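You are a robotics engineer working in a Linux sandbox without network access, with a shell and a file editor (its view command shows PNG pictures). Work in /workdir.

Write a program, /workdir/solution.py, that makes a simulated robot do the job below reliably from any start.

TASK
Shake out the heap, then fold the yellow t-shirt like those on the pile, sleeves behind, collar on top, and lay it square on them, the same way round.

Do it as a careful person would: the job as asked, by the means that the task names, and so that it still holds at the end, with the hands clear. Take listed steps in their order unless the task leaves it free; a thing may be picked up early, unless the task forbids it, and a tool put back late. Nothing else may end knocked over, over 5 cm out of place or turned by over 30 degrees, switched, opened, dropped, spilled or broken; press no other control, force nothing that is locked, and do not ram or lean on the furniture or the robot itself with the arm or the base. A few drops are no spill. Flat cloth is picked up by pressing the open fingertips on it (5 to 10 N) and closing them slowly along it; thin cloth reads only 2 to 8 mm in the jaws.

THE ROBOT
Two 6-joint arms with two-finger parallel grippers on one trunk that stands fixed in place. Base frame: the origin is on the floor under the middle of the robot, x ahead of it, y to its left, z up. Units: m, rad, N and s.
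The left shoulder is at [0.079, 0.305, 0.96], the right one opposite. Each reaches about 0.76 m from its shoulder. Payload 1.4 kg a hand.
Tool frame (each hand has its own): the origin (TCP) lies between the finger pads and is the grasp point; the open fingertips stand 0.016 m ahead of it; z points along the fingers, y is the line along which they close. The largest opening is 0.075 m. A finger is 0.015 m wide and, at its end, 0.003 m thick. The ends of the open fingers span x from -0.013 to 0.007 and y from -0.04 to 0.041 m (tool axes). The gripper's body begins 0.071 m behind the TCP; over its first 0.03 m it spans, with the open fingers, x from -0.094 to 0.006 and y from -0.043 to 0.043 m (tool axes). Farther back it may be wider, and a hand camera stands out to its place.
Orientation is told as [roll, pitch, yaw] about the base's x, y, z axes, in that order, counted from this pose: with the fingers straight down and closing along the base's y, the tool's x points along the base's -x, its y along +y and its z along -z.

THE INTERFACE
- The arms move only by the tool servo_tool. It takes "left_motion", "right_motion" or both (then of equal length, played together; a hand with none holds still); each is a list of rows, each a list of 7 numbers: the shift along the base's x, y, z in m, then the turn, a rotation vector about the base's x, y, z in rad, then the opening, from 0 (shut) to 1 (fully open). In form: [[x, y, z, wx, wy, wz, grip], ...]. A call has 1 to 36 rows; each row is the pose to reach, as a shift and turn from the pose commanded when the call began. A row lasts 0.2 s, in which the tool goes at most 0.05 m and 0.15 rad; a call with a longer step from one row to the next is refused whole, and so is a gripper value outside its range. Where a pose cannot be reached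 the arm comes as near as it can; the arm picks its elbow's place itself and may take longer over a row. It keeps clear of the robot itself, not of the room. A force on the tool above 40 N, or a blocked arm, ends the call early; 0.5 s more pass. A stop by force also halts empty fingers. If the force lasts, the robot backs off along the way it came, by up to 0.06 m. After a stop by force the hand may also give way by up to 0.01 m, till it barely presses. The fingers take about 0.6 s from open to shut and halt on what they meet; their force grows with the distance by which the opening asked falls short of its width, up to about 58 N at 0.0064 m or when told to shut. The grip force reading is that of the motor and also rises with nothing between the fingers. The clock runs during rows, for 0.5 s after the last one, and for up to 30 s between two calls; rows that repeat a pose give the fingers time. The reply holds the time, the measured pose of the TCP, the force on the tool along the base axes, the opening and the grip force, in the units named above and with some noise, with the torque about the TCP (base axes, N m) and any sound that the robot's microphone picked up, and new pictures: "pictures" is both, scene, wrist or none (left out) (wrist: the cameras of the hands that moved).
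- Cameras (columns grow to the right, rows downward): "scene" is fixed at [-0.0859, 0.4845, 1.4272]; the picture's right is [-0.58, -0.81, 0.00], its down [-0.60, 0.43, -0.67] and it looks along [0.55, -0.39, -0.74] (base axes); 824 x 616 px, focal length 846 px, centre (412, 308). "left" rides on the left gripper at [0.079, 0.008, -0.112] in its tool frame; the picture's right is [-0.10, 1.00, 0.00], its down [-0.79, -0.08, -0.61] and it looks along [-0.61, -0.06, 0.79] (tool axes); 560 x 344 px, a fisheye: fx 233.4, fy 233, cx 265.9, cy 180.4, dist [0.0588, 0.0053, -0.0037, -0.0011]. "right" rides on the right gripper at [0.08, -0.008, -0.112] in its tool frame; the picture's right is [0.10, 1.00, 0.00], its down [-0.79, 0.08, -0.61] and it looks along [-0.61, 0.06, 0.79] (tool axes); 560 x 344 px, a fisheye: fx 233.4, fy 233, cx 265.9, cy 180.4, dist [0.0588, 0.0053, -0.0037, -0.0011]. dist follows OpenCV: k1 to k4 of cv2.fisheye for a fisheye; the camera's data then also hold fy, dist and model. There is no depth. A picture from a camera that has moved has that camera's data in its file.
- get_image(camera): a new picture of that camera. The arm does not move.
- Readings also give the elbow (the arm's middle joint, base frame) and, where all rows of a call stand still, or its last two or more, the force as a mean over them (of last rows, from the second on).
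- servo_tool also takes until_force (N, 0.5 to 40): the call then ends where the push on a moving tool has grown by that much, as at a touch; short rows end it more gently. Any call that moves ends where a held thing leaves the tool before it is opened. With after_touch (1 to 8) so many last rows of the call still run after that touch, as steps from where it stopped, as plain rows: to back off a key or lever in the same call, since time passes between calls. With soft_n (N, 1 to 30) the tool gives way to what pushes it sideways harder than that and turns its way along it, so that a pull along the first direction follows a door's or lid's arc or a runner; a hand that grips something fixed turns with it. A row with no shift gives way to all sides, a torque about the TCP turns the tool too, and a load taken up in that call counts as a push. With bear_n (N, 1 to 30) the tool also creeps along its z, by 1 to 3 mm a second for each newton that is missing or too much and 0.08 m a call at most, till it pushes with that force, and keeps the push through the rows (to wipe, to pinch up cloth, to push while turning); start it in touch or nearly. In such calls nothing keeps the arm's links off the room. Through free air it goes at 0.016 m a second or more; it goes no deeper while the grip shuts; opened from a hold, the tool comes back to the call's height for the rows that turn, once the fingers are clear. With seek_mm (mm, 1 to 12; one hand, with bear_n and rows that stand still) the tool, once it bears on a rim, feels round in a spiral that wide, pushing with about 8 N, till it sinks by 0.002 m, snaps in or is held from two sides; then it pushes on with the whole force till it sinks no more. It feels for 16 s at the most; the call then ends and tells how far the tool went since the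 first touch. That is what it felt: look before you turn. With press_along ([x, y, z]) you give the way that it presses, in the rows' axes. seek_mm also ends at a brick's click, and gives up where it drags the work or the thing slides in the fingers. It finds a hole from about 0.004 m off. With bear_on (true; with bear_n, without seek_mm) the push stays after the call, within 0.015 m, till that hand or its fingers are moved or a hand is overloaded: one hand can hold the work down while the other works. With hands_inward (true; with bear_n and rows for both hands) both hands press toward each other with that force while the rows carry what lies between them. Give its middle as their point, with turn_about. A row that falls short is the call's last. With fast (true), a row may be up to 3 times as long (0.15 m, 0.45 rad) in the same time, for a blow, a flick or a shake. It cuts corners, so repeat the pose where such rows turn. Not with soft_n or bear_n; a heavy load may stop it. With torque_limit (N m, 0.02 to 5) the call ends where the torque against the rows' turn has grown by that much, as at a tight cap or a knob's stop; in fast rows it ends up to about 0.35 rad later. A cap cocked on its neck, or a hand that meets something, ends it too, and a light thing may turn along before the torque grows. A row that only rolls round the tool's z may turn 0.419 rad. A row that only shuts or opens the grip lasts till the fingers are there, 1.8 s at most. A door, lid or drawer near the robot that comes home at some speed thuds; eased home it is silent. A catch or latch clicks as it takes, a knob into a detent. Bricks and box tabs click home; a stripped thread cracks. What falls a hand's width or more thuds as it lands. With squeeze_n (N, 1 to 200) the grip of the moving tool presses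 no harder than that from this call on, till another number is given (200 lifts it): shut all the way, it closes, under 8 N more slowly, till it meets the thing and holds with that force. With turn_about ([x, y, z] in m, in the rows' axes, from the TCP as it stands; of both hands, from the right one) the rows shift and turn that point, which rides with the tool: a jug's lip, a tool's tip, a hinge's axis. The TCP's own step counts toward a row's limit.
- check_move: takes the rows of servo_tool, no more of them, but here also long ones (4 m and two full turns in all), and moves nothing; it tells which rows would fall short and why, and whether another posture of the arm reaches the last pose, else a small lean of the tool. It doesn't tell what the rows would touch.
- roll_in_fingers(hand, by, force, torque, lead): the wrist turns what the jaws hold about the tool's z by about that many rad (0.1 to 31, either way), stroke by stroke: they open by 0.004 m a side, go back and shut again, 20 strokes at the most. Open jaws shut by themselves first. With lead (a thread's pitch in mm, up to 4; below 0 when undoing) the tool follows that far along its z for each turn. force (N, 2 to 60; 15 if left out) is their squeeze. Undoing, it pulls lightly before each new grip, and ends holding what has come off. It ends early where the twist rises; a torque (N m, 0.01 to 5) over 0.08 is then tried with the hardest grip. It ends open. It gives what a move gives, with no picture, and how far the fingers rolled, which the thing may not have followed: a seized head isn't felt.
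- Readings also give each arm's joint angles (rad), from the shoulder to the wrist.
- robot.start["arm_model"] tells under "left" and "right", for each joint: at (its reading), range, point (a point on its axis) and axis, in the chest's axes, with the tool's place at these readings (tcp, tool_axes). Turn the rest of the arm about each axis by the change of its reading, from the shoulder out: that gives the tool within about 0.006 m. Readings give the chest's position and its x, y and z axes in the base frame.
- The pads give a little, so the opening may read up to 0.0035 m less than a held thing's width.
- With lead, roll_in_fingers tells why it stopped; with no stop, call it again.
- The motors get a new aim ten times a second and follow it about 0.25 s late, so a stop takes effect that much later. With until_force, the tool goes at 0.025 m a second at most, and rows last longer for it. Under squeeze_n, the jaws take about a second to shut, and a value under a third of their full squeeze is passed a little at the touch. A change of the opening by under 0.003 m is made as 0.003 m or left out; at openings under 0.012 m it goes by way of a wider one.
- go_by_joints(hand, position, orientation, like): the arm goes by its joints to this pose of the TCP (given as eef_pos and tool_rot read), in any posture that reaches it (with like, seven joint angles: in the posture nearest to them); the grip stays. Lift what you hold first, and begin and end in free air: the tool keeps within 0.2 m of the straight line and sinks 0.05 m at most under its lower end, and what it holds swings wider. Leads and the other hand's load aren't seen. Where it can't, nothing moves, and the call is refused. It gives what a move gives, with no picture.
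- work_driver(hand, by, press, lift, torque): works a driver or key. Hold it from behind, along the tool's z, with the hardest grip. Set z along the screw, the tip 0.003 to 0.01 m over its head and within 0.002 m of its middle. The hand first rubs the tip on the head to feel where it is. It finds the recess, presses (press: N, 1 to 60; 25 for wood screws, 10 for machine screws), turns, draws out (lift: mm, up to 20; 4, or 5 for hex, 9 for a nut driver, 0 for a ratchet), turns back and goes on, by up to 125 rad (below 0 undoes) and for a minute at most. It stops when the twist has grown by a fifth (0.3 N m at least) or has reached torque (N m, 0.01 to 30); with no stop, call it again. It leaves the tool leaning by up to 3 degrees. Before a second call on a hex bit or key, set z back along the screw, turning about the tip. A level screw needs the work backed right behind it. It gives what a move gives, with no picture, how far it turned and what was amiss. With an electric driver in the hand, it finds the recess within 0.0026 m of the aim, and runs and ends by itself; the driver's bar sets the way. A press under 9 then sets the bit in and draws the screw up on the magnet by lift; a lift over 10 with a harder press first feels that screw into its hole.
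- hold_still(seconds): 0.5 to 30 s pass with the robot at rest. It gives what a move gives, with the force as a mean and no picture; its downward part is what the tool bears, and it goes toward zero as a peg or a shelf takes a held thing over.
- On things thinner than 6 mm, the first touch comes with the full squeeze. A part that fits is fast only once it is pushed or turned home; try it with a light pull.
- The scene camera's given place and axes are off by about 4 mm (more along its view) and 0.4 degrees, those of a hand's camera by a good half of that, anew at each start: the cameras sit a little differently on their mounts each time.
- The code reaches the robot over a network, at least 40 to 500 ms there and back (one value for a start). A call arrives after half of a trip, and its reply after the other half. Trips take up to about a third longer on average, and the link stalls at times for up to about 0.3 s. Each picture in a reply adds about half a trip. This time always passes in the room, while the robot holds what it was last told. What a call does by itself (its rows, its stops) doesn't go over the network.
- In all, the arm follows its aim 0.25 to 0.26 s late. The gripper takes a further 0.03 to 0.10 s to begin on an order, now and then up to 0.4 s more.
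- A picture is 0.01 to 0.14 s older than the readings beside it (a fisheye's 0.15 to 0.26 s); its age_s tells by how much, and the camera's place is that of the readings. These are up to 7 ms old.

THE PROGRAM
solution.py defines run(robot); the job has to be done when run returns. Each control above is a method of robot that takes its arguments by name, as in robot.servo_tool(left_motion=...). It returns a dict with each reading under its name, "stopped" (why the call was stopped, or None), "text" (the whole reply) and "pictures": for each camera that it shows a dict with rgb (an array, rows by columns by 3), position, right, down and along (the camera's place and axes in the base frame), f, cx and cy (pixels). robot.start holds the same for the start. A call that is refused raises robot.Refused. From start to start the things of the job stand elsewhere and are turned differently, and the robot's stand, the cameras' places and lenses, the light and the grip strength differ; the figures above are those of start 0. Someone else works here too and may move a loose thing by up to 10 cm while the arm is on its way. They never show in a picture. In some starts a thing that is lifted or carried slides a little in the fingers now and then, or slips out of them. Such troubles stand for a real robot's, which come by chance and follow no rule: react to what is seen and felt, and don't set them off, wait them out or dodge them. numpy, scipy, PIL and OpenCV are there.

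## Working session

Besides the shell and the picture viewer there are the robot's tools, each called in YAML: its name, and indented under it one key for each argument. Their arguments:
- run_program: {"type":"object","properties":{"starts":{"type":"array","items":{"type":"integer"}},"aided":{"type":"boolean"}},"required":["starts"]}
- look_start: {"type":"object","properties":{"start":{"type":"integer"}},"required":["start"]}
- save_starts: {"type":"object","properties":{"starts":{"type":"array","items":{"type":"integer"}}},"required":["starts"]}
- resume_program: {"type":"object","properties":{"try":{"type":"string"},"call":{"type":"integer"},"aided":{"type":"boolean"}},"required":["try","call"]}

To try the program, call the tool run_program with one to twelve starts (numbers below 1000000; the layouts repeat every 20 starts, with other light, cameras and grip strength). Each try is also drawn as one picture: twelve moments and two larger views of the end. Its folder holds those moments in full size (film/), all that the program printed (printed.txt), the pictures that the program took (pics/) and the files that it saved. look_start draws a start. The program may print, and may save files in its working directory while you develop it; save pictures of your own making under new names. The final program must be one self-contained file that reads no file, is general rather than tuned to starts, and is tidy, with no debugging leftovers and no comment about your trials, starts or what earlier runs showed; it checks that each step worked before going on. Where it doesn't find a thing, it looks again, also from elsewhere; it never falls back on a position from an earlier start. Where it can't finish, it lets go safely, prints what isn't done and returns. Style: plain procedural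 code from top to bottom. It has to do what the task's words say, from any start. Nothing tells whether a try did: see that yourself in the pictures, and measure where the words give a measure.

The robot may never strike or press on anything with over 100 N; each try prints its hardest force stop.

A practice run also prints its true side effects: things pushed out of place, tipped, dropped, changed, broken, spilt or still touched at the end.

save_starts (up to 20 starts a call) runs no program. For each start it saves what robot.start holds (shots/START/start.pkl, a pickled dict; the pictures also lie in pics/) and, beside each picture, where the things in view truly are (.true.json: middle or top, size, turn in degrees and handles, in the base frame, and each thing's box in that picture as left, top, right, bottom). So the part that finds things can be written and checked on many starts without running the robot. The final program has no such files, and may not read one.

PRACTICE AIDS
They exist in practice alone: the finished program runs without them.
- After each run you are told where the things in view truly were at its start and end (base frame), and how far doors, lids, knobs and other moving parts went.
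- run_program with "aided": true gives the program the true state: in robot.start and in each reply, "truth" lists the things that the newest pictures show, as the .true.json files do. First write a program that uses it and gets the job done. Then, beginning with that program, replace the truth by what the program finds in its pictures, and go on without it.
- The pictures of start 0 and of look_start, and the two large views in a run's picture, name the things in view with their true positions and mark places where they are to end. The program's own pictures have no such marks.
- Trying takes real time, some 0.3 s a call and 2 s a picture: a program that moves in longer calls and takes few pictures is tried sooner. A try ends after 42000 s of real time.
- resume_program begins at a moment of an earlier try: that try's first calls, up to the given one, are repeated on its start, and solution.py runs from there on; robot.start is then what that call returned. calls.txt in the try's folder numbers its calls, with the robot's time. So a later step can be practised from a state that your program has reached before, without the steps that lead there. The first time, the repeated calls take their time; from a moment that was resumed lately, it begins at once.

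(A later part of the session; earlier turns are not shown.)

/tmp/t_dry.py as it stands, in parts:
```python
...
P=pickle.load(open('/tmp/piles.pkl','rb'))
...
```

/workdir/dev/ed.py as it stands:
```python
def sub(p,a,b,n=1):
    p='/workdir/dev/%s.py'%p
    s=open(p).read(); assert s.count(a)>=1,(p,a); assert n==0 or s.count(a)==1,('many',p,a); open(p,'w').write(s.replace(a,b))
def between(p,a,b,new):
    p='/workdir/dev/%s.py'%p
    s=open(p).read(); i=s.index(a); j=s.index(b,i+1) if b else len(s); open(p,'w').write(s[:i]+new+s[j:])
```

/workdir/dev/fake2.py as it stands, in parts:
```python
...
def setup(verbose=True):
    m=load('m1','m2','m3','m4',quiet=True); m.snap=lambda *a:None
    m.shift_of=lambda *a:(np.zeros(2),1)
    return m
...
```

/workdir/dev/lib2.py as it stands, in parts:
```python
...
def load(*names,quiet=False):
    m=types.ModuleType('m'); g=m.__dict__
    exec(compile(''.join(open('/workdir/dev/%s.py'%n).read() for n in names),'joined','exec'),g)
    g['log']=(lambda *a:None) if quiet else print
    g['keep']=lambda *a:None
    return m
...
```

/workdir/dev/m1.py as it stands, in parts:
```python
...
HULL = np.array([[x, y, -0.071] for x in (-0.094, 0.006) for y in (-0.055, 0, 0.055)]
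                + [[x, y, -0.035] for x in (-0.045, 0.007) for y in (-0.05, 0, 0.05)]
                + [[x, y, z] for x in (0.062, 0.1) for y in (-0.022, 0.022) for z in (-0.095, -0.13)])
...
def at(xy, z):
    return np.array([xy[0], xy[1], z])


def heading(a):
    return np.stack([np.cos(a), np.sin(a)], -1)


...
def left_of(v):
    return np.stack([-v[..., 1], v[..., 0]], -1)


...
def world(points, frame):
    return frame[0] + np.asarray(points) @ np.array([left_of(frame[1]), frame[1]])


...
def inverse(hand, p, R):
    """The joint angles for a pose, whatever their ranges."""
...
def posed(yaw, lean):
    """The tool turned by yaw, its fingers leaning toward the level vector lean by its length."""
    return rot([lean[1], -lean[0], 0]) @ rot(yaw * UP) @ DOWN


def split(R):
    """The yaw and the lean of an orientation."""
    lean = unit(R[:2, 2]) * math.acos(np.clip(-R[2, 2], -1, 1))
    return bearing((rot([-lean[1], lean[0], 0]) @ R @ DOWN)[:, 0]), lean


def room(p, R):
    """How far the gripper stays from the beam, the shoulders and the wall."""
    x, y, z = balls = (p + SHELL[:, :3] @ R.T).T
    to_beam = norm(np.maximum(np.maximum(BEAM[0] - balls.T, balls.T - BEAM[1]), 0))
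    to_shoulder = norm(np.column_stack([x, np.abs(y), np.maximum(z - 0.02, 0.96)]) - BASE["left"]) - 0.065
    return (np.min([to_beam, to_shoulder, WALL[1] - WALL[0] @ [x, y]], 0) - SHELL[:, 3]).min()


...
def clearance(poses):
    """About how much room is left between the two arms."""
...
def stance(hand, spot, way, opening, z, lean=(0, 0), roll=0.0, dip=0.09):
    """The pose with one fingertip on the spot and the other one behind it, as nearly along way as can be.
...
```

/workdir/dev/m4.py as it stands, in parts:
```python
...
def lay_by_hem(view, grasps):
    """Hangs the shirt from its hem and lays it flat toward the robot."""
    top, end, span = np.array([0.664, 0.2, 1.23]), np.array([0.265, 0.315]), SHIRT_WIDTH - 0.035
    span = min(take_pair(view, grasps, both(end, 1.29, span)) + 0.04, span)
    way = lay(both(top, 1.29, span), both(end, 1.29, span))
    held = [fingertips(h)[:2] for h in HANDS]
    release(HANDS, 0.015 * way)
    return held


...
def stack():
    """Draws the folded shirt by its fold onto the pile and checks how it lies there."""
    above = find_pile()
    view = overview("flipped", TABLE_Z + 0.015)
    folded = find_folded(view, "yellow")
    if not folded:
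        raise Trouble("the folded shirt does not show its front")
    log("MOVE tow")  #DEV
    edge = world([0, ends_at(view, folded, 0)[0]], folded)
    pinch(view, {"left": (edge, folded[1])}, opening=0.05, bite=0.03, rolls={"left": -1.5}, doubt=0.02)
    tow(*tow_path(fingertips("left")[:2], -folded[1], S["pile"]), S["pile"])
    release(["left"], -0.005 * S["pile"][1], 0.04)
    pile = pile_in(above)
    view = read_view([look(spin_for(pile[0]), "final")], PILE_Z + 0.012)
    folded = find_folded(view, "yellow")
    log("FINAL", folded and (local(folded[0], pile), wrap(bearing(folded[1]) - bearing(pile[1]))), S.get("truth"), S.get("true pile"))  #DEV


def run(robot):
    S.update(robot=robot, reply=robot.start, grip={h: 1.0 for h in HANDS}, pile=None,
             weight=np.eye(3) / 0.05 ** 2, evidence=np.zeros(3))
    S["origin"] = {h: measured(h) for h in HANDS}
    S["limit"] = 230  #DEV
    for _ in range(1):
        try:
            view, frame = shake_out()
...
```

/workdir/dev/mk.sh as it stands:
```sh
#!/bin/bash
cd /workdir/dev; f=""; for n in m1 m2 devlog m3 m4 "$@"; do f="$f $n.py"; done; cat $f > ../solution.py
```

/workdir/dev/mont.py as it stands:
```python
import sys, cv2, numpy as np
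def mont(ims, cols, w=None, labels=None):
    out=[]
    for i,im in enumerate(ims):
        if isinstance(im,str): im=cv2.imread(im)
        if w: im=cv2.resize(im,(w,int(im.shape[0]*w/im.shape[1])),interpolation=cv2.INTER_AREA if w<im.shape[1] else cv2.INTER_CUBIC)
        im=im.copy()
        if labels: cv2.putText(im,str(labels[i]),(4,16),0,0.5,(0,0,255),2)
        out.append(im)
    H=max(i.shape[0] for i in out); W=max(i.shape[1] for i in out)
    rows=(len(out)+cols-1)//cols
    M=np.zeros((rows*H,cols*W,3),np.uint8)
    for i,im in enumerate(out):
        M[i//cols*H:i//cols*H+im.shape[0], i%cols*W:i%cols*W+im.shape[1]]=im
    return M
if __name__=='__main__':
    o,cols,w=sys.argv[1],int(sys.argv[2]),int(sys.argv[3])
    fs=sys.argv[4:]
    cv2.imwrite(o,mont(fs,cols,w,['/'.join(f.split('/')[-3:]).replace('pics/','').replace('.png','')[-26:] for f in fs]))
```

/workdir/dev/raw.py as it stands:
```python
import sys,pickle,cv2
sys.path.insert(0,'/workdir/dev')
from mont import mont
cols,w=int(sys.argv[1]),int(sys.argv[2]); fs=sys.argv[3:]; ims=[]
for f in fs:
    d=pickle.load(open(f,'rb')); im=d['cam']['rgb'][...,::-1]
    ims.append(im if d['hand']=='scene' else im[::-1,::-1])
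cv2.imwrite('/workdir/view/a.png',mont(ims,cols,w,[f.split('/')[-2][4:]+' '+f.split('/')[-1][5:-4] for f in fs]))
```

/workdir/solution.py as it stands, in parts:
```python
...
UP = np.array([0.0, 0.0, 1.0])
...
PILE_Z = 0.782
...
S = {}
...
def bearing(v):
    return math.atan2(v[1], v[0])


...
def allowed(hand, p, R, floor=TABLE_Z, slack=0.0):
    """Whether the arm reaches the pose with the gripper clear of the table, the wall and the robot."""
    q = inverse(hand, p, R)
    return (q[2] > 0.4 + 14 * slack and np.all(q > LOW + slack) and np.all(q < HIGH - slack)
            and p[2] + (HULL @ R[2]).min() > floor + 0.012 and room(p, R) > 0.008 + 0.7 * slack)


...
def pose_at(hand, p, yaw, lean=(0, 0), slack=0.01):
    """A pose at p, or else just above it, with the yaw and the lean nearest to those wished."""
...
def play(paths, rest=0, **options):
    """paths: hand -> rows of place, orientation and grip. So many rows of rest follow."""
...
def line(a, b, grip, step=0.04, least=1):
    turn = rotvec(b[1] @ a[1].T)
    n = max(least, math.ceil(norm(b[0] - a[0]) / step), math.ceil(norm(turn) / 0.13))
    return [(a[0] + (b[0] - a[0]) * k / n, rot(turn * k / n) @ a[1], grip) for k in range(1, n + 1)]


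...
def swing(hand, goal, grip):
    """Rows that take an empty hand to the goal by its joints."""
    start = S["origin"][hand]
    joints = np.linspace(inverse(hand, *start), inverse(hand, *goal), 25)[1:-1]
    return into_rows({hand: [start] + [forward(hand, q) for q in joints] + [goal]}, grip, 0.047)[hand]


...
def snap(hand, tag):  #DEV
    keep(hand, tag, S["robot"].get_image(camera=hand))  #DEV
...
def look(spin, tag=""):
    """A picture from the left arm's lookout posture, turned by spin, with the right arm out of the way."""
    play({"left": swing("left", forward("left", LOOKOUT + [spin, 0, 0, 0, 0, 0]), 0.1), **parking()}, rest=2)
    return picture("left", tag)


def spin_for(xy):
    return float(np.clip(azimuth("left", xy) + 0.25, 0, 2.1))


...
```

```bash
cd /workdir/dev; python3 /tmp/t_dry.py 2>&1 | cut -c1-200 | sed -n '/== stack 1/,$p' | grep -v '^==' | head -60; cat > /tmp/t_h.py <<'E'
import sys; sys.path.insert(0,'/workdir/dev')
from fake2 import *
m=setup()
for x in (0.23,0.25,0.26,0.27,0.28,0.3):
  for y in (0.29,0.315,0.34):
    fr=(np.array([x,y]),m.heading(-0.28)); out=[]; P={}
    for h,u in zip(m.HANDS,(0.075,-0.075)):
        s=m.stance(h,m.world([u,0.026],fr),fr[1],0.05*0+0.04,0.74,-0.3*np.sign(u)*m.left_of(fr[1]))
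        out.append('%s y%.1f l%s'%(h,m.split(s[1])[0],m.split(s[1])[1].round(1))); P[h]=s[:2]
    print(x,y,out,'%.3f'%m.clearance(P))
fr=(np.array([0.25,0.32]),m.heading(-0.28)); spot=m.world([-0.075,0.006],fr)
for t in np.arange(0,0.9,0.1):
    R=m.posed(1.29,t*m.heading(1.29)); p=m.at(spot,0.756); print(t,m.inverse('right',p,R),m.room(p,R),p[2]+(m.HULL@R[2]).min())
E
python3 /tmp/t_h.py
```

```text
60 [0.3 0.1 0.3 0.5 0.5 0.6 0.6 0.6 0.6 0.4 0.2 0.1 0.  0.  0. ] [-0.043  0.571  0.834]
60 [0.3 0.1 0.3 0.5 0.5 0.6 0.6 0.6 0.5 0.4 0.2 0.  0.  0.  0. ] [-0.031  0.546  0.834]
60 [0.3 0.1 0.3 0.5 0.6 0.6 0.7 0.6 0.6 0.4 0.2 0.1 0.  0.  0. ] [-0.064  0.502  0.834]
60 [0.3 0.1 0.3 0.5 0.6 0.6 0.7 0.6 0.5 0.3 0.1 0.  0.  0.  0. ] [-0.052  0.477  0.834]
60 [0.3 0.1 0.3 0.5 0.6 0.6 0.6 0.6 0.6 0.5 0.3 0.1 0.  0.  0. ] [-0.076  0.525  0.834]
60 [0.3 0.1 0.3 0.5 0.6 0.6 0.7 0.6 0.5 0.4 0.2 0.  0.  0.  0. ] [-0.064  0.5    0.834]
60 [0.3 0.1 0.4 0.5 0.6 0.6 0.6 0.6 0.7 0.7 0.7 0.5 0.1 0.  0. ] [0.05  0.506 0.834]
60 [0.3 0.1 0.4 0.5 0.6 0.6 0.6 0.6 0.7 0.7 0.6 0.3 0.1 0.  0. ] [0.063 0.481 0.834]
60 [0.3 0.1 0.3 0.5 0.6 0.6 0.7 0.7 0.6 0.6 0.4 0.1 0.  0.  0. ] [-0.018  0.493  0.834]
60 [0.3 0.1 0.3 0.5 0.6 0.6 0.7 0.6 0.6 0.5 0.2 0.1 0.  0.  0. ] [-0.006  0.468  0.834]
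60 [0.3 0.1 0.3 0.5 0.6 0.6 0.6 0.6 0.7 0.6 0.5 0.2 0.  0.  0. ] [0.024 0.528 0.834]
60 [0.3 0.1 0.3 0.5 0.6 0.6 0.6 0.6 0.7 0.6 0.4 0.1 0.  0.  0. ] [0.036 0.503 0.834]
60 [0.3 0.1 0.3 0.5 0.5 0.6 0.6 0.6 0.5 0.3 0.1 0.  0.  0.  0. ] [-0.106  0.52   0.834]
60 [0.3 0.1 0.3 0.5 0.5 0.6 0.6 0.5 0.4 0.3 0.1 0.  0.  0.  0. ] [-0.094  0.495  0.834]
60 [0.3 0.1 0.3 0.5 0.6 0.6 0.7 0.7 0.6 0.6 0.5 0.2 0.  0.  0. ] [-0.042  0.579  0.834]
60 [0.3 0.1 0.3 0.5 0.6 0.6 0.6 0.6 0.6 0.6 0.4 0.1 0.  0.  0. ] [-0.03   0.554  0.834]
60 [0.3 0.1 0.4 0.5 0.6 0.6 0.6 0.6 0.7 0.7 0.7 0.6 0.4 0.1 0. ] [0.006 0.562 0.834]
60 [0.3 0.1 0.4 0.5 0.6 0.7 0.7 0.6 0.6 0.7 0.7 0.6 0.2 0.1 0. ] [0.018 0.537 0.834]
60 [0.3 0.1 0.4 0.5 0.6 0.6 0.6 0.6 0.7 0.7 0.7 0.6 0.3 0.1 0. ] [-0.016  0.563  0.834]
60 [0.3 0.1 0.4 0.5 0.6 0.6 0.6 0.6 0.7 0.7 0.7 0.6 0.2 0.  0. ] [-0.004  0.538  0.834]
60 [0.3 0.1 0.3 0.5 0.6 0.6 0.7 0.7 0.6 0.6 0.5 0.2 0.  0.  0. ] [0.    0.512 0.834]
60 [0.3 0.1 0.3 0.5 0.6 0.6 0.7 0.7 0.6 0.6 0.4 0.1 0.  0.  0. ] [0.012 0.487 0.834]
60 [0.3 0.1 0.4 0.5 0.6 0.6 0.7 0.6 0.6 0.7 0.6 0.3 0.1 0.  0. ] [0.009 0.469 0.834]
59 [0.3 0.1 0.4 0.5 0.6 0.6 0.7 0.6 0.6 0.6 0.4 0.1 0.  0.  0. ] [0.029 0.457 0.849]
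  t=1089.2 n=20 l [0.029 0.457 0.849] y2.8 l[0.  0.3] near 0.412 ['ROOM left 0.003']
  t=1091.7 n=9 l [0.027 0.44  0.965] y2.8 l[-0.2 -0.1] near 0.410 ['ROOM left -0.002', 'ROOM left 0.003']
60 [0.3 0.1 0.4 0.5 0.6 0.6 0.6 0.7 0.7 0.7 0.6 0.4 0.1 0.  0. ] [-0.022  0.527  0.834]
60 [0.3 0.1 0.4 0.5 0.6 0.6 0.7 0.6 0.6 0.7 0.6 0.3 0.1 0.  0. ] [-0.01   0.502  0.834]
60 [0.3 0.1 0.2 0.3 0.4 0.4 0.3 0.3 0.1 0.  0.  0.  0.  0.  0. ] [-0.057  0.538  0.834]
60 [0.3 0.1 0.2 0.4 0.4 0.4 0.3 0.2 0.  0.  0.  0.  0.  0.  0. ] [-0.045  0.513  0.834]
60 [0.3 0.1 0.4 0.5 0.6 0.6 0.6 0.7 0.7 0.7 0.7 0.6 0.2 0.1 0. ] [-0.019  0.544  0.834]
60 [0.3 0.1 0.4 0.5 0.6 0.6 0.6 0.7 0.7 0.7 0.6 0.5 0.1 0.  0. ] [-0.007  0.519  0.834]
60 [0.3 0.1 0.3 0.5 0.5 0.6 0.6 0.6 0.6 0.6 0.4 0.2 0.  0.  0. ] [-0.017  0.587  0.834]
60 [0.3 0.1 0.3 0.5 0.5 0.6 0.6 0.6 0.6 0.5 0.3 0.1 0.  0.  0. ] [-0.005  0.562  0.834]
60 [0.3 0.1 0.3 0.5 0.5 0.6 0.6 0.6 0.4 0.3 0.1 0.  0.  0.  0. ] [-0.028  0.597  0.834]
60 [0.3 0.1 0.3 0.5 0.5 0.6 0.6 0.5 0.4 0.2 0.  0.  0.  0.  0. ] [-0.016  0.572  0.834]
26.59049892425537
0.23 0.29 ['left y1.3 l[ 0.  -0.3]', 'right y-0.8 l[-0.1  0.3]'] 0.050
0.23 0.315 ['left y1.3 l[ 0.  -0.3]', 'right y-0.8 l[-0.1  0.3]'] 0.050
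0.23 0.34 ['left y1.3 l[ 0.  -0.3]', 'right y-0.8 l[-0.2  0.4]'] 0.057
0.25 0.29 ['left y1.3 l[ 0.  -0.3]', 'right y-0.8 l[-0.1  0.2]'] 0.047
0.25 0.315 ['left y1.3 l[ 0.  -0.3]', 'right y-0.8 l[-0.1  0.2]'] 0.047
0.25 0.34 ['left y1.3 l[ 0.  -0.3]', 'right y-0.8 l[-0.2  0.4]'] 0.057
0.26 0.29 ['left y1.3 l[ 0.  -0.3]', 'right y1.3 l[0.2 0.3]'] 0.036
0.26 0.315 ['left y1.3 l[ 0.  -0.3]', 'right y1.4 l[0.2 0.4]'] 0.036
0.26 0.34 ['left y1.3 l[ 0.  -0.3]', 'right y1.4 l[0.2 0.5]'] 0.043
0.27 0.29 ['left y1.3 l[ 0.  -0.3]', 'right y1.3 l[0.2 0.3]'] 0.036
0.27 0.315 ['left y1.3 l[ 0.  -0.3]', 'right y1.3 l[0.2 0.4]'] 0.039
0.27 0.34 ['left y1.3 l[ 0.  -0.3]', 'right y1.3 l[0.2 0.5]'] 0.046
0.28 0.29 ['left y1.3 l[ 0.  -0.3]', 'right y1.3 l[0.2 0.3]'] 0.036
0.28 0.315 ['left y1.3 l[ 0.  -0.3]', 'right y1.3 l[0.2 0.4]'] 0.039
0.28 0.34 ['left y1.3 l[ 0.  -0.3]', 'right y1.3 l[0.2 0.5]'] 0.046
0.3 0.29 ['left y1.3 l[ 0.  -0.3]', 'right y1.3 l[0.2 0.4]'] 0.037
0.3 0.315 ['left y1.3 l[ 0.  -0.3]', 'right y1.3 l[0.2 0.5]'] 0.042
0.3 0.34 ['left y1.3 l[ 0.  -0.3]', 'right y1.3 l[0.2 0.6]'] 0.051
0.0 [ 1.263  1.51   0.24   1.391  0.    -0.027] 0.026518915240569797 0.791
0.1 [ 1.262  1.502  0.24   1.3    0.003 -0.028] 0.024715092394442063 0.7901263118682031
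0.2 [ 1.261  1.498  0.24   1.204  0.006 -0.028] 0.02291821714920992 0.788911644908878
0.30000000000000004 [ 1.26   1.497  0.24   1.104  0.009 -0.028] 0.0211462432883558 0.7873681356727669
0.4 [ 1.259  1.271  0.714  0.757  0.012 -0.028] 0.019416875788960654 0.7855112063939405
0.5 [ 1.258  1.134  1.016  0.492  0.015 -0.028] 0.017747393919425515 0.7833594108959336
0.6000000000000001 [ 1.257  1.048  1.227  0.268  0.018 -0.027] 0.01615447859073347 0.7779426360769158
0.7000000000000001 [ 1.256  0.99   1.395  0.058  0.022 -0.026] 0.014654045686301001 0.7642382390682573
0.8 [ 1.255  0.953  1.534 -0.145  0.025 -0.024] 0.013261087035732014 0.7504515282980284
```

```bash
cd /workdir; ls runs/019_start10 runs/019_start10/film | head -40; grep SNAP runs/019_start10/log.txt | awk '{print $2,$3,$(NF-1),$NF}' | tr '\n' ';'
```

```text
runs/019_start10:
calls.txt
film
film.png
log.txt
pics
printed.txt
shot_001_003_left_after_None.pkl
shot_002_007_left_hover.pkl
shot_003_022_scene_hang.pkl
shot_004_033_left_after_tip.pkl
shot_005_038_left_hover.pkl
shot_006_038_right_hover.pkl
shot_007_052_scene_hang.pkl
shot_008_062_left_after_pair.pkl
shot_009_066_left_hover.pkl
shot_010_081_scene_hang.pkl
shot_011_092_left_after_tip.pkl
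shot_012_094_left_more.pkl
shot_013_100_left_hover.pkl
shot_014_100_right_hover.pkl
shot_015_108_left_empty.pkl
shot_016_124_scene_hang.pkl
shot_017_134_left_after_pair.pkl
shot_018_139_left_hover.pkl
shot_019_139_right_hover.pkl
shot_020_155_scene_hang.pkl
shot_021_165_left_after_pair.pkl
shot_022_170_left_hover.pkl
shot_023_170_right_hover.pkl
shot_024_185_scene_hang.pkl
shot_025_195_left_after_pair.pkl
shot_026_199_left_hover.pkl
shot_027_199_right_hover.pkl
shot_028_214_scene_hang.pkl
shot_029_224_left_after_pair.pkl
shot_030_229_left_hover.pkl
shot_031_229_right_hover.pkl
shot_032_245_scene_hang.pkl
shot_033_254_left_after_hem.pkl
1 after_None 0.2 0.813;3 hang 0.1 1.363;4 after_tip 0.37 0.785;7 hang 0.24 1.216;8 after_pair 0.4 0.777;10 hang 0.12 1.361;11 after_tip 0.4 0.776;12 more 0.4 0.776;15 empty 0.4 0.778;16 hang 0.23 1.216;17 after_pair 0.5 0.788;20 hang 0.17 1.22;21 after_pair 0.79 0.783;24 hang 0.23 1.221;25 after_pair 0.6 0.771;28 hang 0.21 1.216;29 after_pair 0.73 0.765;32 hang 0.14 1.279;33 after_hem 0.93 0.77;35 over 0.71 0.793;36 side 0.72 0.787;38 over 0.7 0.786;39 side 0.7 0.786;41 over 0.68 0.781;42 over 0.66 0.78;43 side 0.67 0.781;45 over 0.54 0.787;46 side 0.54 0.786;48 over 0.51 0.786;49 side 0.52 0.786;52 half 0.27 0.791;55 pile 0.31 0.789;56 pileclose 0.31 0.789;57 flipped 0.31 0.789;59 foot 0.31 0.787;60 towed 0.28 0.831;61 final 0.29 0.83;
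```

View /workdir/runs/019_start10/film.png

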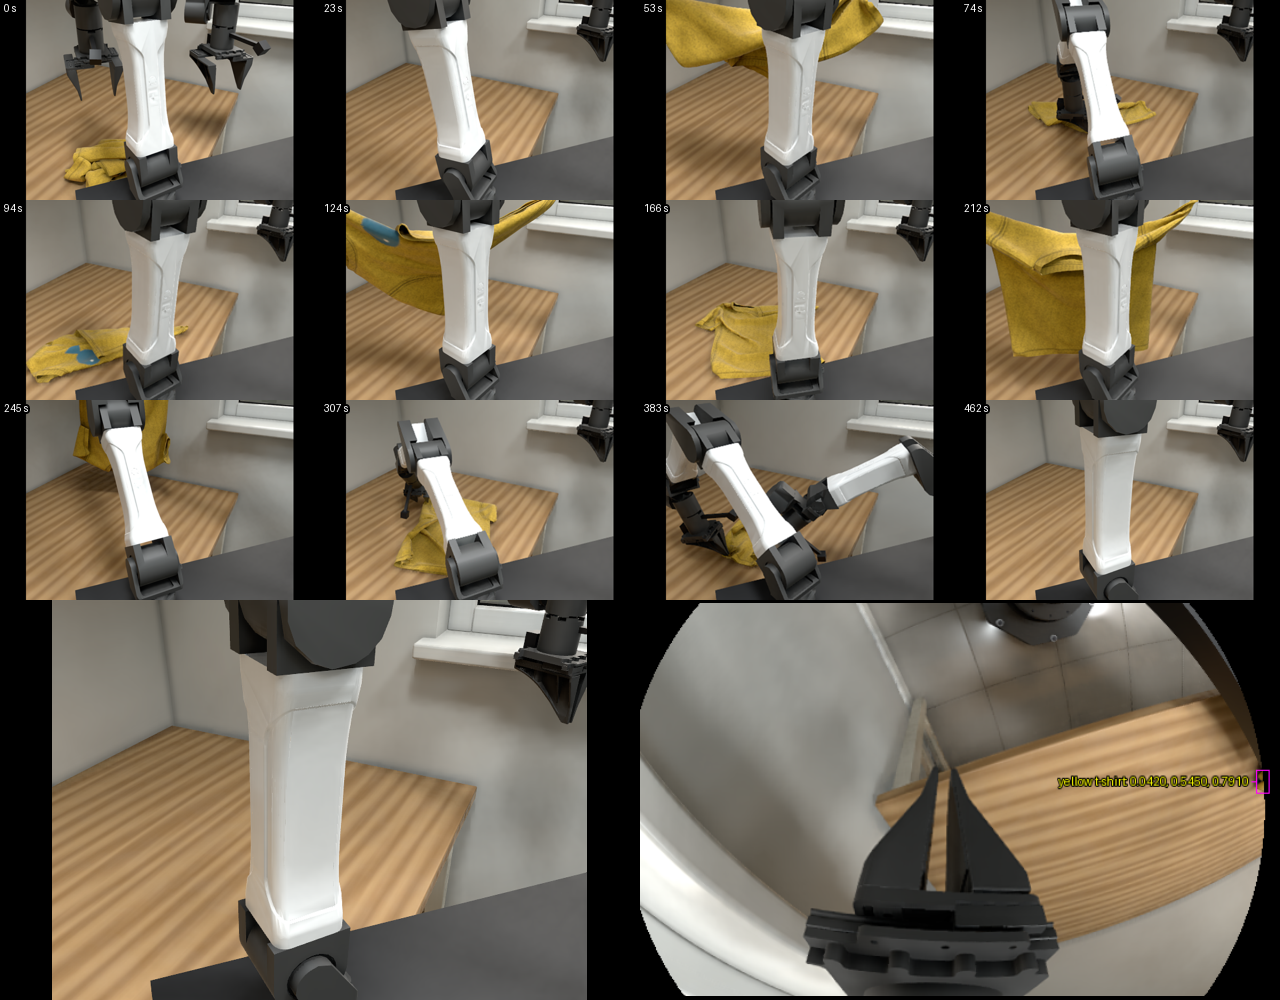

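```bash
cd /workdir; ls runs/019_start10/film; python3 - <<'E'
import pickle,glob
d=pickle.load(open(glob.glob('/workdir/runs/019_start10/shot_061*')[0],'rb'))
for t in d['truth']: print(t)
E
```

```text
00_0s.png
01_23s.png
02_53s.png
03_74s.png
04_94s.png
05_124s.png
06_166s.png
07_212s.png
08_245s.png
09_307s.png
10_383s.png
11_462s.png
{'name': 'yellow t-shirt', 'centre': [0.042, 0.545, 0.791], 'corners': [[-0.082, 0.526, 0.799], [0.07, 0.431, 0.791], [0.184, 0.562, 0.759], [0.023, 0.677, 0.765]], 'top_z': 0.83, 'own_corners': [[0.026, 0.65, 0.773], [0.159, 0.549, 0.765], [0.084, 0.558, 0.786], [0.005, 0.627, 0.793]], 'lies_open': 0.29, 'neck': [0.122, 0.611, 0.762]}
```

```bash
cd /workdir; python3 - <<'E'
import pickle,glob
for f in sorted(glob.glob('/workdir/runs/019_start10/shot_0[3-6]*')+glob.glob('/workdir/runs/01[345]_start*/shot*')):
    d=pickle.load(open(f,'rb'))
    if any(k in f for k in ('hover','hang','over')): continue
    for t in d.get('truth') or []:
        if 'yellow' in t['name']: print(f[14:],t['centre'],t['top_z'],t['lies_open'])
E
python3 dev/raw.py 2 760 runs/019_start10/shot_057* runs/019_start10/shot_061* runs/019_start10/shot_059* runs/019_start10/shot_060*
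```

```text
013_start10/shot_198_01_left_begin.pkl [0.478, 0.255, 0.745] 0.768 0.94
013_start10/shot_207_03_left_shut.pkl [0.478, 0.256, 0.745] 0.768 0.94
013_start10/shot_216_05_left_corner.pkl [0.473, 0.248, 0.746] 0.77 0.83
013_start10/shot_225_07_left_shut.pkl [0.473, 0.248, 0.746] 0.769 0.83
013_start10/shot_237_11_left_sleeve.pkl [0.466, 0.232, 0.746] 0.769 0.75
013_start10/shot_246_13_left_shut.pkl [0.463, 0.233, 0.746] 0.769 0.73
013_start10/shot_256_16_left_corner.pkl [0.458, 0.244, 0.748] 0.775 0.62
013_start10/shot_265_18_left_shut.pkl [0.459, 0.244, 0.747] 0.774 0.61
013_start10/shot_274_20_left_sleeve.pkl [0.466, 0.263, 0.748] 0.779 0.51
013_start10/shot_284_23_left_shut.pkl [0.468, 0.263, 0.749] 0.778 0.49
013_start10/shot_284_24_right_shut.pkl [0.468, 0.263, 0.749] 0.778 0.49
013_start10/shot_294_27_left_half.pkl [0.546, 0.235, 0.755] 0.788 0.26
014_start10/shot_294_01_left_begin.pkl [0.546, 0.235, 0.755] 0.788 0.26
014_start10/shot_302_04_left_shut.pkl [0.559, 0.233, 0.754] 0.79 0.23
014_start10/shot_302_05_right_shut.pkl [0.559, 0.233, 0.754] 0.79 0.23
014_start10/shot_314_08_left_flipped.pkl [0.46, 0.266, 0.756] 0.787 0.29
014_start10/shot_326_10_left_shut.pkl [0.46, 0.267, 0.754] 0.791 0.28
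014_start10/shot_335_11_left_towed.pkl [0.201, 0.743, 0.754] 0.786 0.29
014_start10/shot_342_12_left_pile.pkl [0.202, 0.744, 0.754] 0.787 0.3
015_start10/shot_338_01_left_mid.pkl [0.124, 0.683, 0.779] 0.843 0.27
015_start10/shot_341_02_left_towed.pkl [0.018, 0.573, 0.794] 0.822 0.29
015_start10/shot_346_03_left_pile.pkl [0.018, 0.574, 0.794] 0.82 0.29
019_start10/shot_033_254_left_after_hem.pkl [0.497, 0.265, 0.745] 0.77 0.93
019_start10/shot_036_277_left_side.pkl [0.505, 0.243, 0.748] 0.787 0.72
019_start10/shot_039_300_left_side.pkl [0.504, 0.243, 0.748] 0.786 0.7
019_start10/shot_043_324_left_side.pkl [0.521, 0.232, 0.748] 0.781 0.67
019_start10/shot_046_347_left_side.pkl [0.534, 0.242, 0.75] 0.786 0.54
019_start10/shot_049_369_left_side.pkl [0.534, 0.244, 0.749] 0.786 0.52
019_start10/shot_052_391_left_half.pkl [0.604, 0.201, 0.755] 0.791 0.27
019_start10/shot_055_418_left_pile.pkl [0.428, 0.258, 0.756] 0.789 0.31
019_start10/shot_056_421_left_pileclose.pkl [0.428, 0.258, 0.756] 0.789 0.31
019_start10/shot_057_426_left_flipped.pkl [0.428, 0.258, 0.756] 0.789 0.31
019_start10/shot_059_449_left_foot.pkl [0.231, 0.795, 0.753] 0.787 0.31
019_start10/shot_060_454_left_towed.pkl [0.04, 0.543, 0.792] 0.831 0.28
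019_start10/shot_061_461_left_final.pkl [0.042, 0.545, 0.791] 0.83 0.29
```

View /workdir/view/a.png

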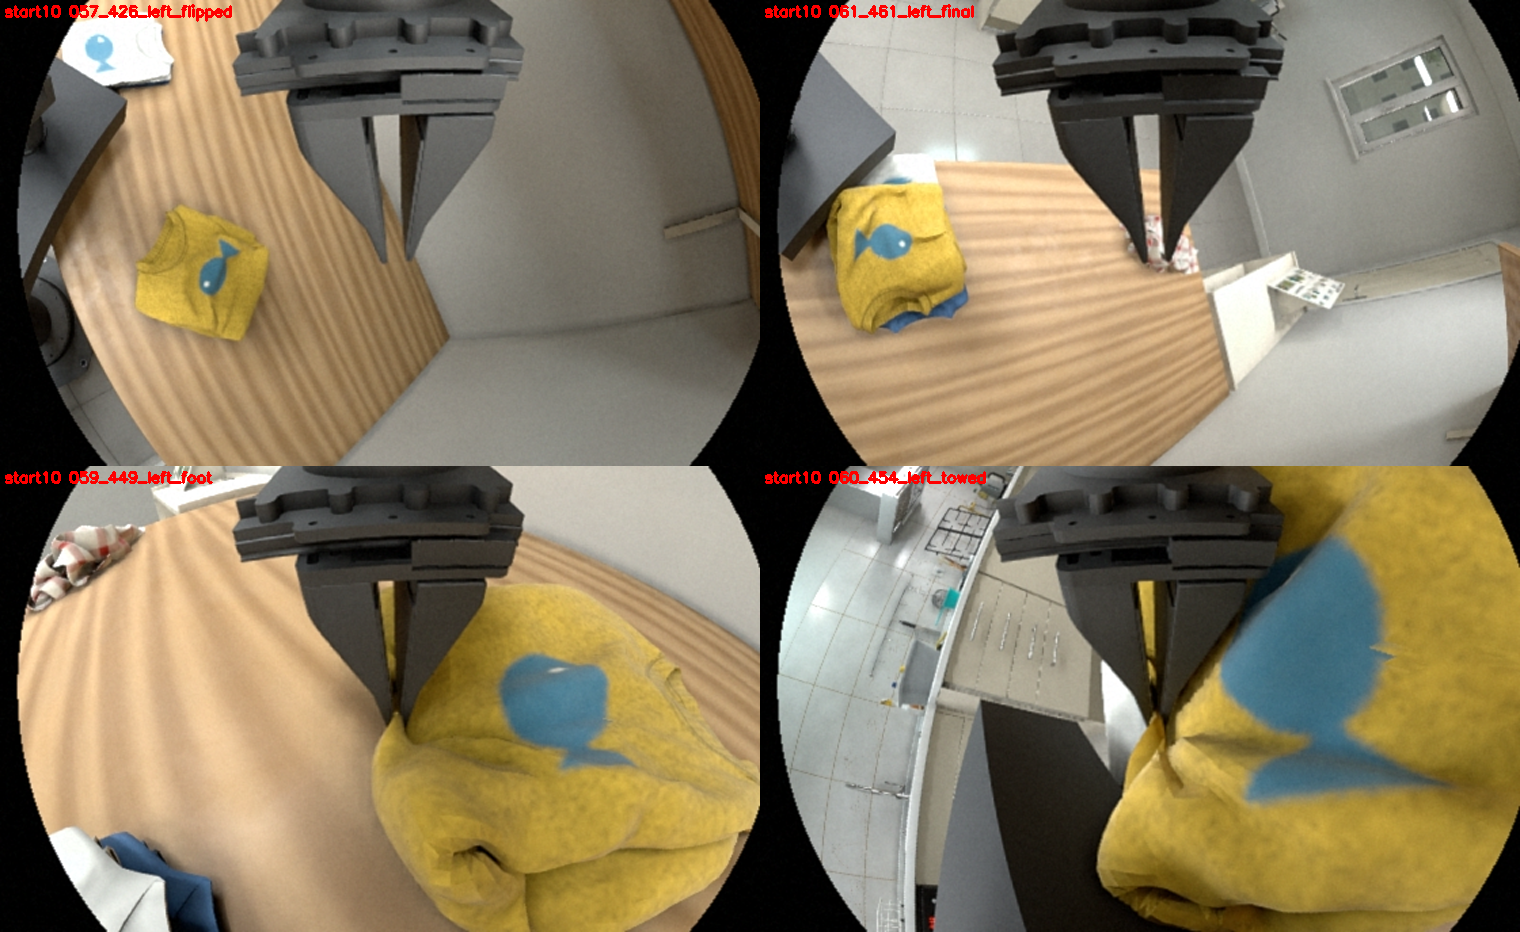

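```bash
cd /workdir/dev; python3 - <<'E'
from ed import *
sub('m1','room(p, R) > 0.008 + 0.7 * slack','room(p, R) > 0.008 + 0.4 * slack')
sub('m4','np.array([0.664, 0.2, 1.23]), np.array([0.265, 0.315])','np.array([0.67, 0.19, 1.23]), np.array([0.272, 0.305])')
sub('m4','''S.get("truth"), S.get("true pile"))  #DEV
''','''S.get("truth"), S.get("true pile"))  #DEV
    for w, turn in ((-0.07, 0), (0.0, 0), (0.065, 0)):  #DEV
        hover = pose_at("left", at(world([0, w], S["pile"]), PILE_Z + 0.09), bearing(pile[1]) + (0 if w > -0.05 else np.pi / 2))  #DEV
        low = (hover[0] - 0.06 * UP, hover[1])  #DEV
        if not allowed("left", *low): continue  #DEV
        play({"left": swing("left", hover, 0.9) + line(hover, low, 0.9, 0.02)}, rest=1, pressing=True)  #DEV
        play({"left": line(S["origin"]["left"], hover, 0.9, 0.03)})  #DEV
        snap("left", "pat")  #DEV
    look(spin_for(pile[0]), "patted")  #DEV
''')
E
python3 /tmp/t_dry.py 2>&1 | cut -c1-200 | grep -v '^60 \|^== stack' | head -60; ./mk.sh; python3 -c "import ast;ast.parse(open('/workdir/solution.py').read())"; sed -n '/^def shake_out/,/^def fold_in(/p' m4.py | head -60
```

```text
== tip
== ends
== peak
== hem
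== change
== hem2
{'left': (array([0.304, 0.175]), array([0.719, 0.695])), 'right': (array([ 0.491, -0.019]), array([0.719, 0.695]))}
== sleeve
FLAT? body 1.000 corner 0.98 length 0.419 sleeve 0.22 (array([0.247, 0.336]), array([ 0.935, -0.355]))
True
== corner
== sleeve
== corner
== sleeve
== half
== flip
59 [0.3 0.1 0.4 0.5 0.6 0.6 0.7 0.6 0.6 0.6 0.4 0.1 0.  0.  0. ] [0.029 0.457 0.849]
  t=1535.7 n=20 l [0.029 0.457 0.849] y2.8 l[0.  0.3] near 0.412 ['ROOM left 0.003']
  t=1538.0 n=8 l [0.027 0.44  0.965] y2.8 l[0. 0.] near 0.410 ['ROOM left 0.003', 'ROOM left -0.002']
28.75949263572693
def shake_out():
    """Lifts, shakes and lays the shirt until it lies flat on its front, hem near. Gives the view and the hem's frame."""
    moves, held, tried = [], [], []
    for _ in range(25):
        if S["reply"]["t"] > S["limit"]: raise SystemError("time cap")  #DEV
        last, hems = moves[-1] if moves else None, sum(move not in ("tip", "pair") for move in moves)
        try:
            view = overview("after_%s" % last)
            tips = find_tips(view)
            hem = find_hem(view, tips, 0.66 if last == "hem" else 0.8)
            printed = print_of(view, view["yellow"])[1]
            log("STATE", last, "hem", hem, "print", printed)  #DEV
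            grasps, move = None, "hem"
            if last == "change":
                grasps = share_out(*(edge_near(view, xy, left_of(unit(held[1] - held[0]))) for xy in held))
            elif hem:
                frame, width = hem
                squared = square_up(view, frame, (1, -1))
                if last == "hem" and printed < 0.0003 and lies_flat(view, squared, hems):
                    return view, squared
                corners = [(world([u, ends_at(view, frame, u)[0]], frame), frame[1])
                           for u in (width / 2 - 0.02, 0.02 - width / 2)]
                grasps = share_out(*corners) if hems < 5 else None
                if grasps and (printed > 0.002) != (grasps["right"] is corners[0]):
                    move = "change"
            if not grasps and (moves[-2:] == ["tip", "tip"] or last == "pair" and moves.count("pair") < 4):
                grasps, move = choose_pair(tips, held, last), "pair"
            if not grasps:
                move, moves = "tip", moves if last == "tip" else []
            log("MOVE", move)  #DEV
            if move == "tip":
                held = lay_by_tip(view, tips, held, tried)
            elif move == "pair":
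                held = lay_by_pair(view, grasps, (0.56, 0.19) if last == "tip" else (0.6, 0.21))
            else:
                held = lay_by_hem(view, grasps) if move == "hem" else change_hands(view, grasps)
            moves.append(move)
        except Trouble as trouble:
            print("While shaking out:", trouble)
            log("TROUBLE", trouble)  #DEV
            let_go()
            moves += ["failed"] * 2
    raise Trouble("the shirt would not lie flat")


# ---------------------------------------------------------------- folding

def fold_in(view, frame, side, point, to_along):
```

run_program:
  starts: [12,13,14,15,16,17,18,19,20,21,22,23]
  aided: true

```text
start 12: the program ran to its end; ended at 235 s after 100 calls; force stops 0; side effects: none; picture: runs/021_start12/film.png
truly, at the start (base frame, m): yellow t-shirt middle [0.313, 0.342, 0.767], its own corners (two of the hem, then the upper outer ends) [[0.319, 0.285, 0.742], [0.383, 0.338, 0.742], [0.405, 0.375, 0.741], [0.254, 0.272, 0.741]], the middle of its top edge [0.306, 0.446, 0.749], 20% lying open; folded white t-shirt middle [-0.026, 0.585, 0.771], turned -51.0 degrees; folded blue t-shirt middle [-0.018, 0.591, 0.75], turned -53.0 degrees
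truly, at the end (base frame, m): yellow t-shirt middle [0.424, 0.354, 0.758], its own corners (two of the hem, then the upper outer ends) [[0.498, 0.231, 0.744], [0.484, 0.203, 0.742], [0.418, 0.419, 0.793], [0.349, 0.448, 0.741]], the middle of its top edge [0.411, 0.43, 0.773], 36% lying open; folded white t-shirt middle [-0.026, 0.585, 0.771], turned -51.0 degrees
While shaking out: the fingers got no hold on the shirt
While shaking out: the fingers got no hold on the shirt
SystemError('time cap')

start 13: the program ran to its end; ended at 251 s after 117 calls; force stops 0; side effects: none; picture: runs/021_start13/film.png
truly, at the start (base frame, m): yellow t-shirt middle [0.317, 0.342, 0.767], its own corners (two of the hem, then the upper outer ends) [[0.339, 0.289, 0.742], [0.386, 0.358, 0.742], [0.396, 0.4, 0.741], [0.281, 0.258, 0.741]], the middle of its top edge [0.281, 0.44, 0.749], 20% lying open; folded white t-shirt middle [0.04, 0.641, 0.771], turned -53.0 degrees; folded blue t-shirt middle [0.05, 0.645, 0.75], turned -56.0 degrees
truly, at the end (base frame, m): yellow t-shirt middle [0.438, 0.603, 0.762], its own corners (two of the hem, then the upper outer ends) [[0.391, 0.601, 0.742], [0.479, 0.575, 0.742], [0.491, 0.505, 0.741], [0.408, 0.722, 0.741]], the middle of its top edge [0.36, 0.548, 0.742], 24% lying open
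While shaking out: the fingers got no hold on the shirt
While shaking out: the fingers got no hold on the shirt
While shaking out: the shirt slipped out of the fingers
SystemError('time cap')

start 14: the program ran to its end; ended at 243 s after 104 calls; force stops 0; side effects: none; picture: runs/021_start14/film.png
truly, at the start (base frame, m): yellow t-shirt middle [0.301, 0.351, 0.767], its own corners (two of the hem, then the upper outer ends) [[0.254, 0.319, 0.742], [0.331, 0.287, 0.742], [0.374, 0.287, 0.741], [0.211, 0.369, 0.741]], the middle of its top edge [0.389, 0.407, 0.749], 20% lying open; folded white t-shirt middle [0.045, 0.658, 0.771], turned -22.0 degrees; folded blue t-shirt middle [0.045, 0.669, 0.75], turned -25.0 degrees
truly, at the end (base frame, m): yellow t-shirt middle [0.494, 0.257, 0.746], its own corners (two of the hem, then the upper outer ends) [[0.236, 0.169, 0.744], [0.321, 0.464, 0.744], [0.646, 0.374, 0.741], [0.523, 0.059, 0.741]], the middle of its top edge [0.668, 0.213, 0.743], 89% lying open; folded white t-shirt middle [0.045, 0.658, 0.771], turned -22.0 degrees; folded blue t-shirt middle [0.045, 0.669, 0.75], turned -25.0 degrees
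SystemError('time cap')

start 15: the program ran to its end; ended at 259 s after 110 calls; force stops 0; side effects: none; picture: runs/021_start15/film.png
truly, at the start (base frame, m): yellow t-shirt middle [0.305, 0.368, 0.767], its own corners (two of the hem, then the upper outer ends) [[0.26, 0.403, 0.742], [0.253, 0.32, 0.742], [0.266, 0.278, 0.741], [0.293, 0.459, 0.741]], the middle of its top edge [0.386, 0.302, 0.749], 20% lying open; folded white t-shirt middle [0.031, 0.655, 0.771], turned -27.0 degrees; folded blue t-shirt middle [0.03, 0.669, 0.75], turned -30.0 degrees
truly, at the end (base frame, m): yellow t-shirt middle [0.447, 0.184, 0.766], its own corners (two of the hem, then the upper outer ends) [[0.451, 0.125, 0.776], [0.412, 0.111, 0.766], [0.338, 0.157, 0.741], [0.531, 0.118, 0.741]], the middle of its top edge [0.468, 0.257, 0.742], 21% lying open
While shaking out: the shirt slipped out of the fingers
SystemError('time cap')

start 16: the program ran to its end; ended at 234 s after 99 calls; force stops 0; side effects: none; picture: runs/021_start16/film.png
truly, at the start (base frame, m): yellow t-shirt middle [0.33, 0.357, 0.767], its own corners (two of the hem, then the upper outer ends) [[0.386, 0.368, 0.742], [0.327, 0.427, 0.742], [0.288, 0.445, 0.741], [0.405, 0.306, 0.741]], the middle of its top edge [0.227, 0.34, 0.749], 20% lying open; folded white t-shirt middle [0.066, 0.591, 0.771], turned -40.0 degrees; folded blue t-shirt middle [0.069, 0.605, 0.75], turned -42.0 degrees
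truly, at the end (base frame, m): yellow t-shirt middle [0.471, 0.289, 0.745], its own corners (two of the hem, then the upper outer ends) [[0.231, 0.168, 0.742], [0.286, 0.462, 0.768], [0.62, 0.502, 0.748], [0.573, 0.107, 0.753]], the middle of its top edge [0.667, 0.254, 0.744], 90% lying open
SystemError('time cap')

start 17: the program ran to its end; ended at 386 s after 173 calls; force stops 0; side effects: none; picture: runs/021_start17/film.png
truly, at the start (base frame, m): yellow t-shirt middle [0.302, 0.35, 0.767], its own corners (two of the hem, then the upper outer ends) [[0.258, 0.313, 0.742], [0.338, 0.289, 0.742], [0.381, 0.293, 0.741], [0.21, 0.358, 0.741]], the middle of its top edge [0.383, 0.415, 0.749], 20% lying open; folded white t-shirt middle [0.049, 0.563, 0.771], turned -23.0 degrees; folded blue t-shirt middle [0.049, 0.574, 0.75], turned -26.0 degrees
truly, at the end (base frame, m): yellow t-shirt middle [0.019, 0.566, 0.791], its own corners (two of the hem, then the upper outer ends) [[-0.056, 0.597, 0.757], [0.051, 0.585, 0.788], [0.041, 0.638, 0.797], [0.075, 0.644, 0.765]], the middle of its top edge [0.085, 0.658, 0.762], 30% lying open

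start 18: the program ran to its end; ended at 240 s after 111 calls; force stops 0; side effects: none; picture: runs/021_start18/film.png
truly, at the start (base frame, m): yellow t-shirt middle [0.317, 0.342, 0.767], its own corners (two of the hem, then the upper outer ends) [[0.337, 0.289, 0.742], [0.386, 0.356, 0.742], [0.398, 0.398, 0.741], [0.278, 0.259, 0.741]], the middle of its top edge [0.284, 0.441, 0.749], 20% lying open; folded white t-shirt middle [0.032, 0.614, 0.771], turned -32.0 degrees; folded blue t-shirt middle [0.031, 0.63, 0.75], turned -35.0 degrees
truly, at the end (base frame, m): yellow t-shirt middle [0.44, 0.233, 0.747], its own corners (two of the hem, then the upper outer ends) [[0.614, 0.447, 0.751], [0.387, 0.293, 0.742], [0.513, -0.02, 0.75], [0.269, 0.388, 0.746]], the middle of its top edge [0.309, 0.129, 0.742], 66% lying open
While shaking out: the fingers got no hold on the shirt
SystemError('time cap')

start 19: the program ran to its end; ended at 258 s after 117 calls; force stops 0; side effects: none; picture: runs/021_start19/film.png
truly, at the start (base frame, m): yellow t-shirt middle [0.301, 0.362, 0.767], its own corners (two of the hem, then the upper outer ends) [[0.244, 0.369, 0.742], [0.281, 0.294, 0.742], [0.313, 0.265, 0.741], [0.244, 0.434, 0.741]], the middle of its top edge [0.404, 0.346, 0.749], 20% lying open; folded white t-shirt middle [0.042, 0.565, 0.771], turned -75.0 degrees; folded blue t-shirt middle [0.046, 0.573, 0.75], turned -78.0 degrees
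truly, at the end (base frame, m): yellow t-shirt middle [0.464, 0.197, 0.748], its own corners (two of the hem, then the upper outer ends) [[0.364, 0.189, 0.741], [0.53, 0.021, 0.762], [0.253, 0.109, 0.748], [0.639, 0.403, 0.747]], the middle of its top edge [0.384, 0.337, 0.742], 62% lying open
While shaking out: the fingers got no hold on the shirt
SystemError('time cap')

start 20: the program ran to its end; ended at 262 s after 98 calls; force stops 0; side effects: none; picture: runs/021_start20/film.png
truly, at the start (base frame, m): yellow t-shirt middle [0.317, 0.342, 0.767], its own corners (two of the hem, then the upper outer ends) [[0.336, 0.289, 0.742], [0.386, 0.355, 0.742], [0.398, 0.397, 0.741], [0.277, 0.26, 0.741]], the middle of its top edge [0.285, 0.442, 0.749], 20% lying open; folded white t-shirt middle [0.078, 0.584, 0.771], turned -43.0 degrees; folded blue t-shirt middle [0.082, 0.595, 0.75], turned -46.0 degrees
truly, at the end (base frame, m): yellow t-shirt middle [0.497, 0.263, 0.751], its own corners (two of the hem, then the upper outer ends) [[0.489, -0.022, 0.746], [0.476, 0.258, 0.773], [0.431, 0.47, 0.746], [0.354, 0.303, 0.741]], the middle of its top edge [0.596, 0.398, 0.754], 44% lying open
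While shaking out: the fingers got no hold on the shirt
SystemError('time cap')

start 21: the program ran to its end; ended at 421 s after 195 calls; force stops 0; side effects: none; picture: runs/021_start21/film.png
truly, at the start (base frame, m): yellow t-shirt middle [0.314, 0.372, 0.767], its own corners (two of the hem, then the upper outer ends) [[0.301, 0.428, 0.742], [0.244, 0.367, 0.742], [0.228, 0.327, 0.741], [0.363, 0.45, 0.741]], the middle of its top edge [0.335, 0.27, 0.749], 20% lying open; folded white t-shirt middle [0.046, 0.622, 0.771], turned -60.0 degrees; folded blue t-shirt middle [0.053, 0.629, 0.75], turned -62.0 degrees
truly, at the end (base frame, m): yellow t-shirt middle [0.038, 0.651, 0.787], its own corners (two of the hem, then the upper outer ends) [[0.03, 0.725, 0.775], [0.111, 0.632, 0.775], [0.092, 0.698, 0.763], [0.035, 0.739, 0.757]], the middle of its top edge [0.135, 0.727, 0.746], 31% lying open

start 22: the program ran to its end; ended at 241 s after 115 calls; force stops 0; side effects: none; picture: runs/021_start22/film.png
truly, at the start (base frame, m): yellow t-shirt middle [0.328, 0.35, 0.767], its own corners (two of the hem, then the upper outer ends) [[0.383, 0.334, 0.742], [0.359, 0.414, 0.742], [0.332, 0.448, 0.741], [0.371, 0.269, 0.741]], the middle of its top edge [0.229, 0.383, 0.749], 20% lying open; folded white t-shirt middle [0.011, 0.572, 0.771], turned -47.0 degrees; folded blue t-shirt middle [0.017, 0.58, 0.75], turned -50.0 degrees
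truly, at the end (base frame, m): yellow t-shirt middle [0.467, 0.285, 0.748], its own corners (two of the hem, then the upper outer ends) [[0.263, 0.187, 0.749], [0.335, 0.41, 0.741], [0.533, 0.41, 0.741], [0.569, 0.052, 0.751]], the middle of its top edge [0.663, 0.297, 0.748], 80% lying open
SystemError('time cap')

start 23: the program ran to its end; ended at 243 s after 108 calls; force stops 0; side effects: none; picture: runs/021_start23/film.png
truly, at the start (base frame, m): yellow t-shirt middle [0.314, 0.372, 0.767], its own corners (two of the hem, then the upper outer ends) [[0.3, 0.427, 0.742], [0.244, 0.367, 0.742], [0.228, 0.326, 0.741], [0.362, 0.45, 0.741]], the middle of its top edge [0.336, 0.27, 0.749], 20% lying open; folded white t-shirt middle [0.0, 0.594, 0.771], turned -48.0 degrees; folded blue t-shirt middle [0.007, 0.601, 0.75], turned -51.0 degrees
truly, at the end (base frame, m): yellow t-shirt middle [0.436, 0.366, 0.748], its own corners (two of the hem, then the upper outer ends) [[0.527, 0.578, 0.742], [0.484, 0.435, 0.767], [0.411, 0.084, 0.753], [0.364, 0.558, 0.741]], the middle of its top edge [0.301, 0.31, 0.742], 59% lying open
SystemError('time cap')
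```

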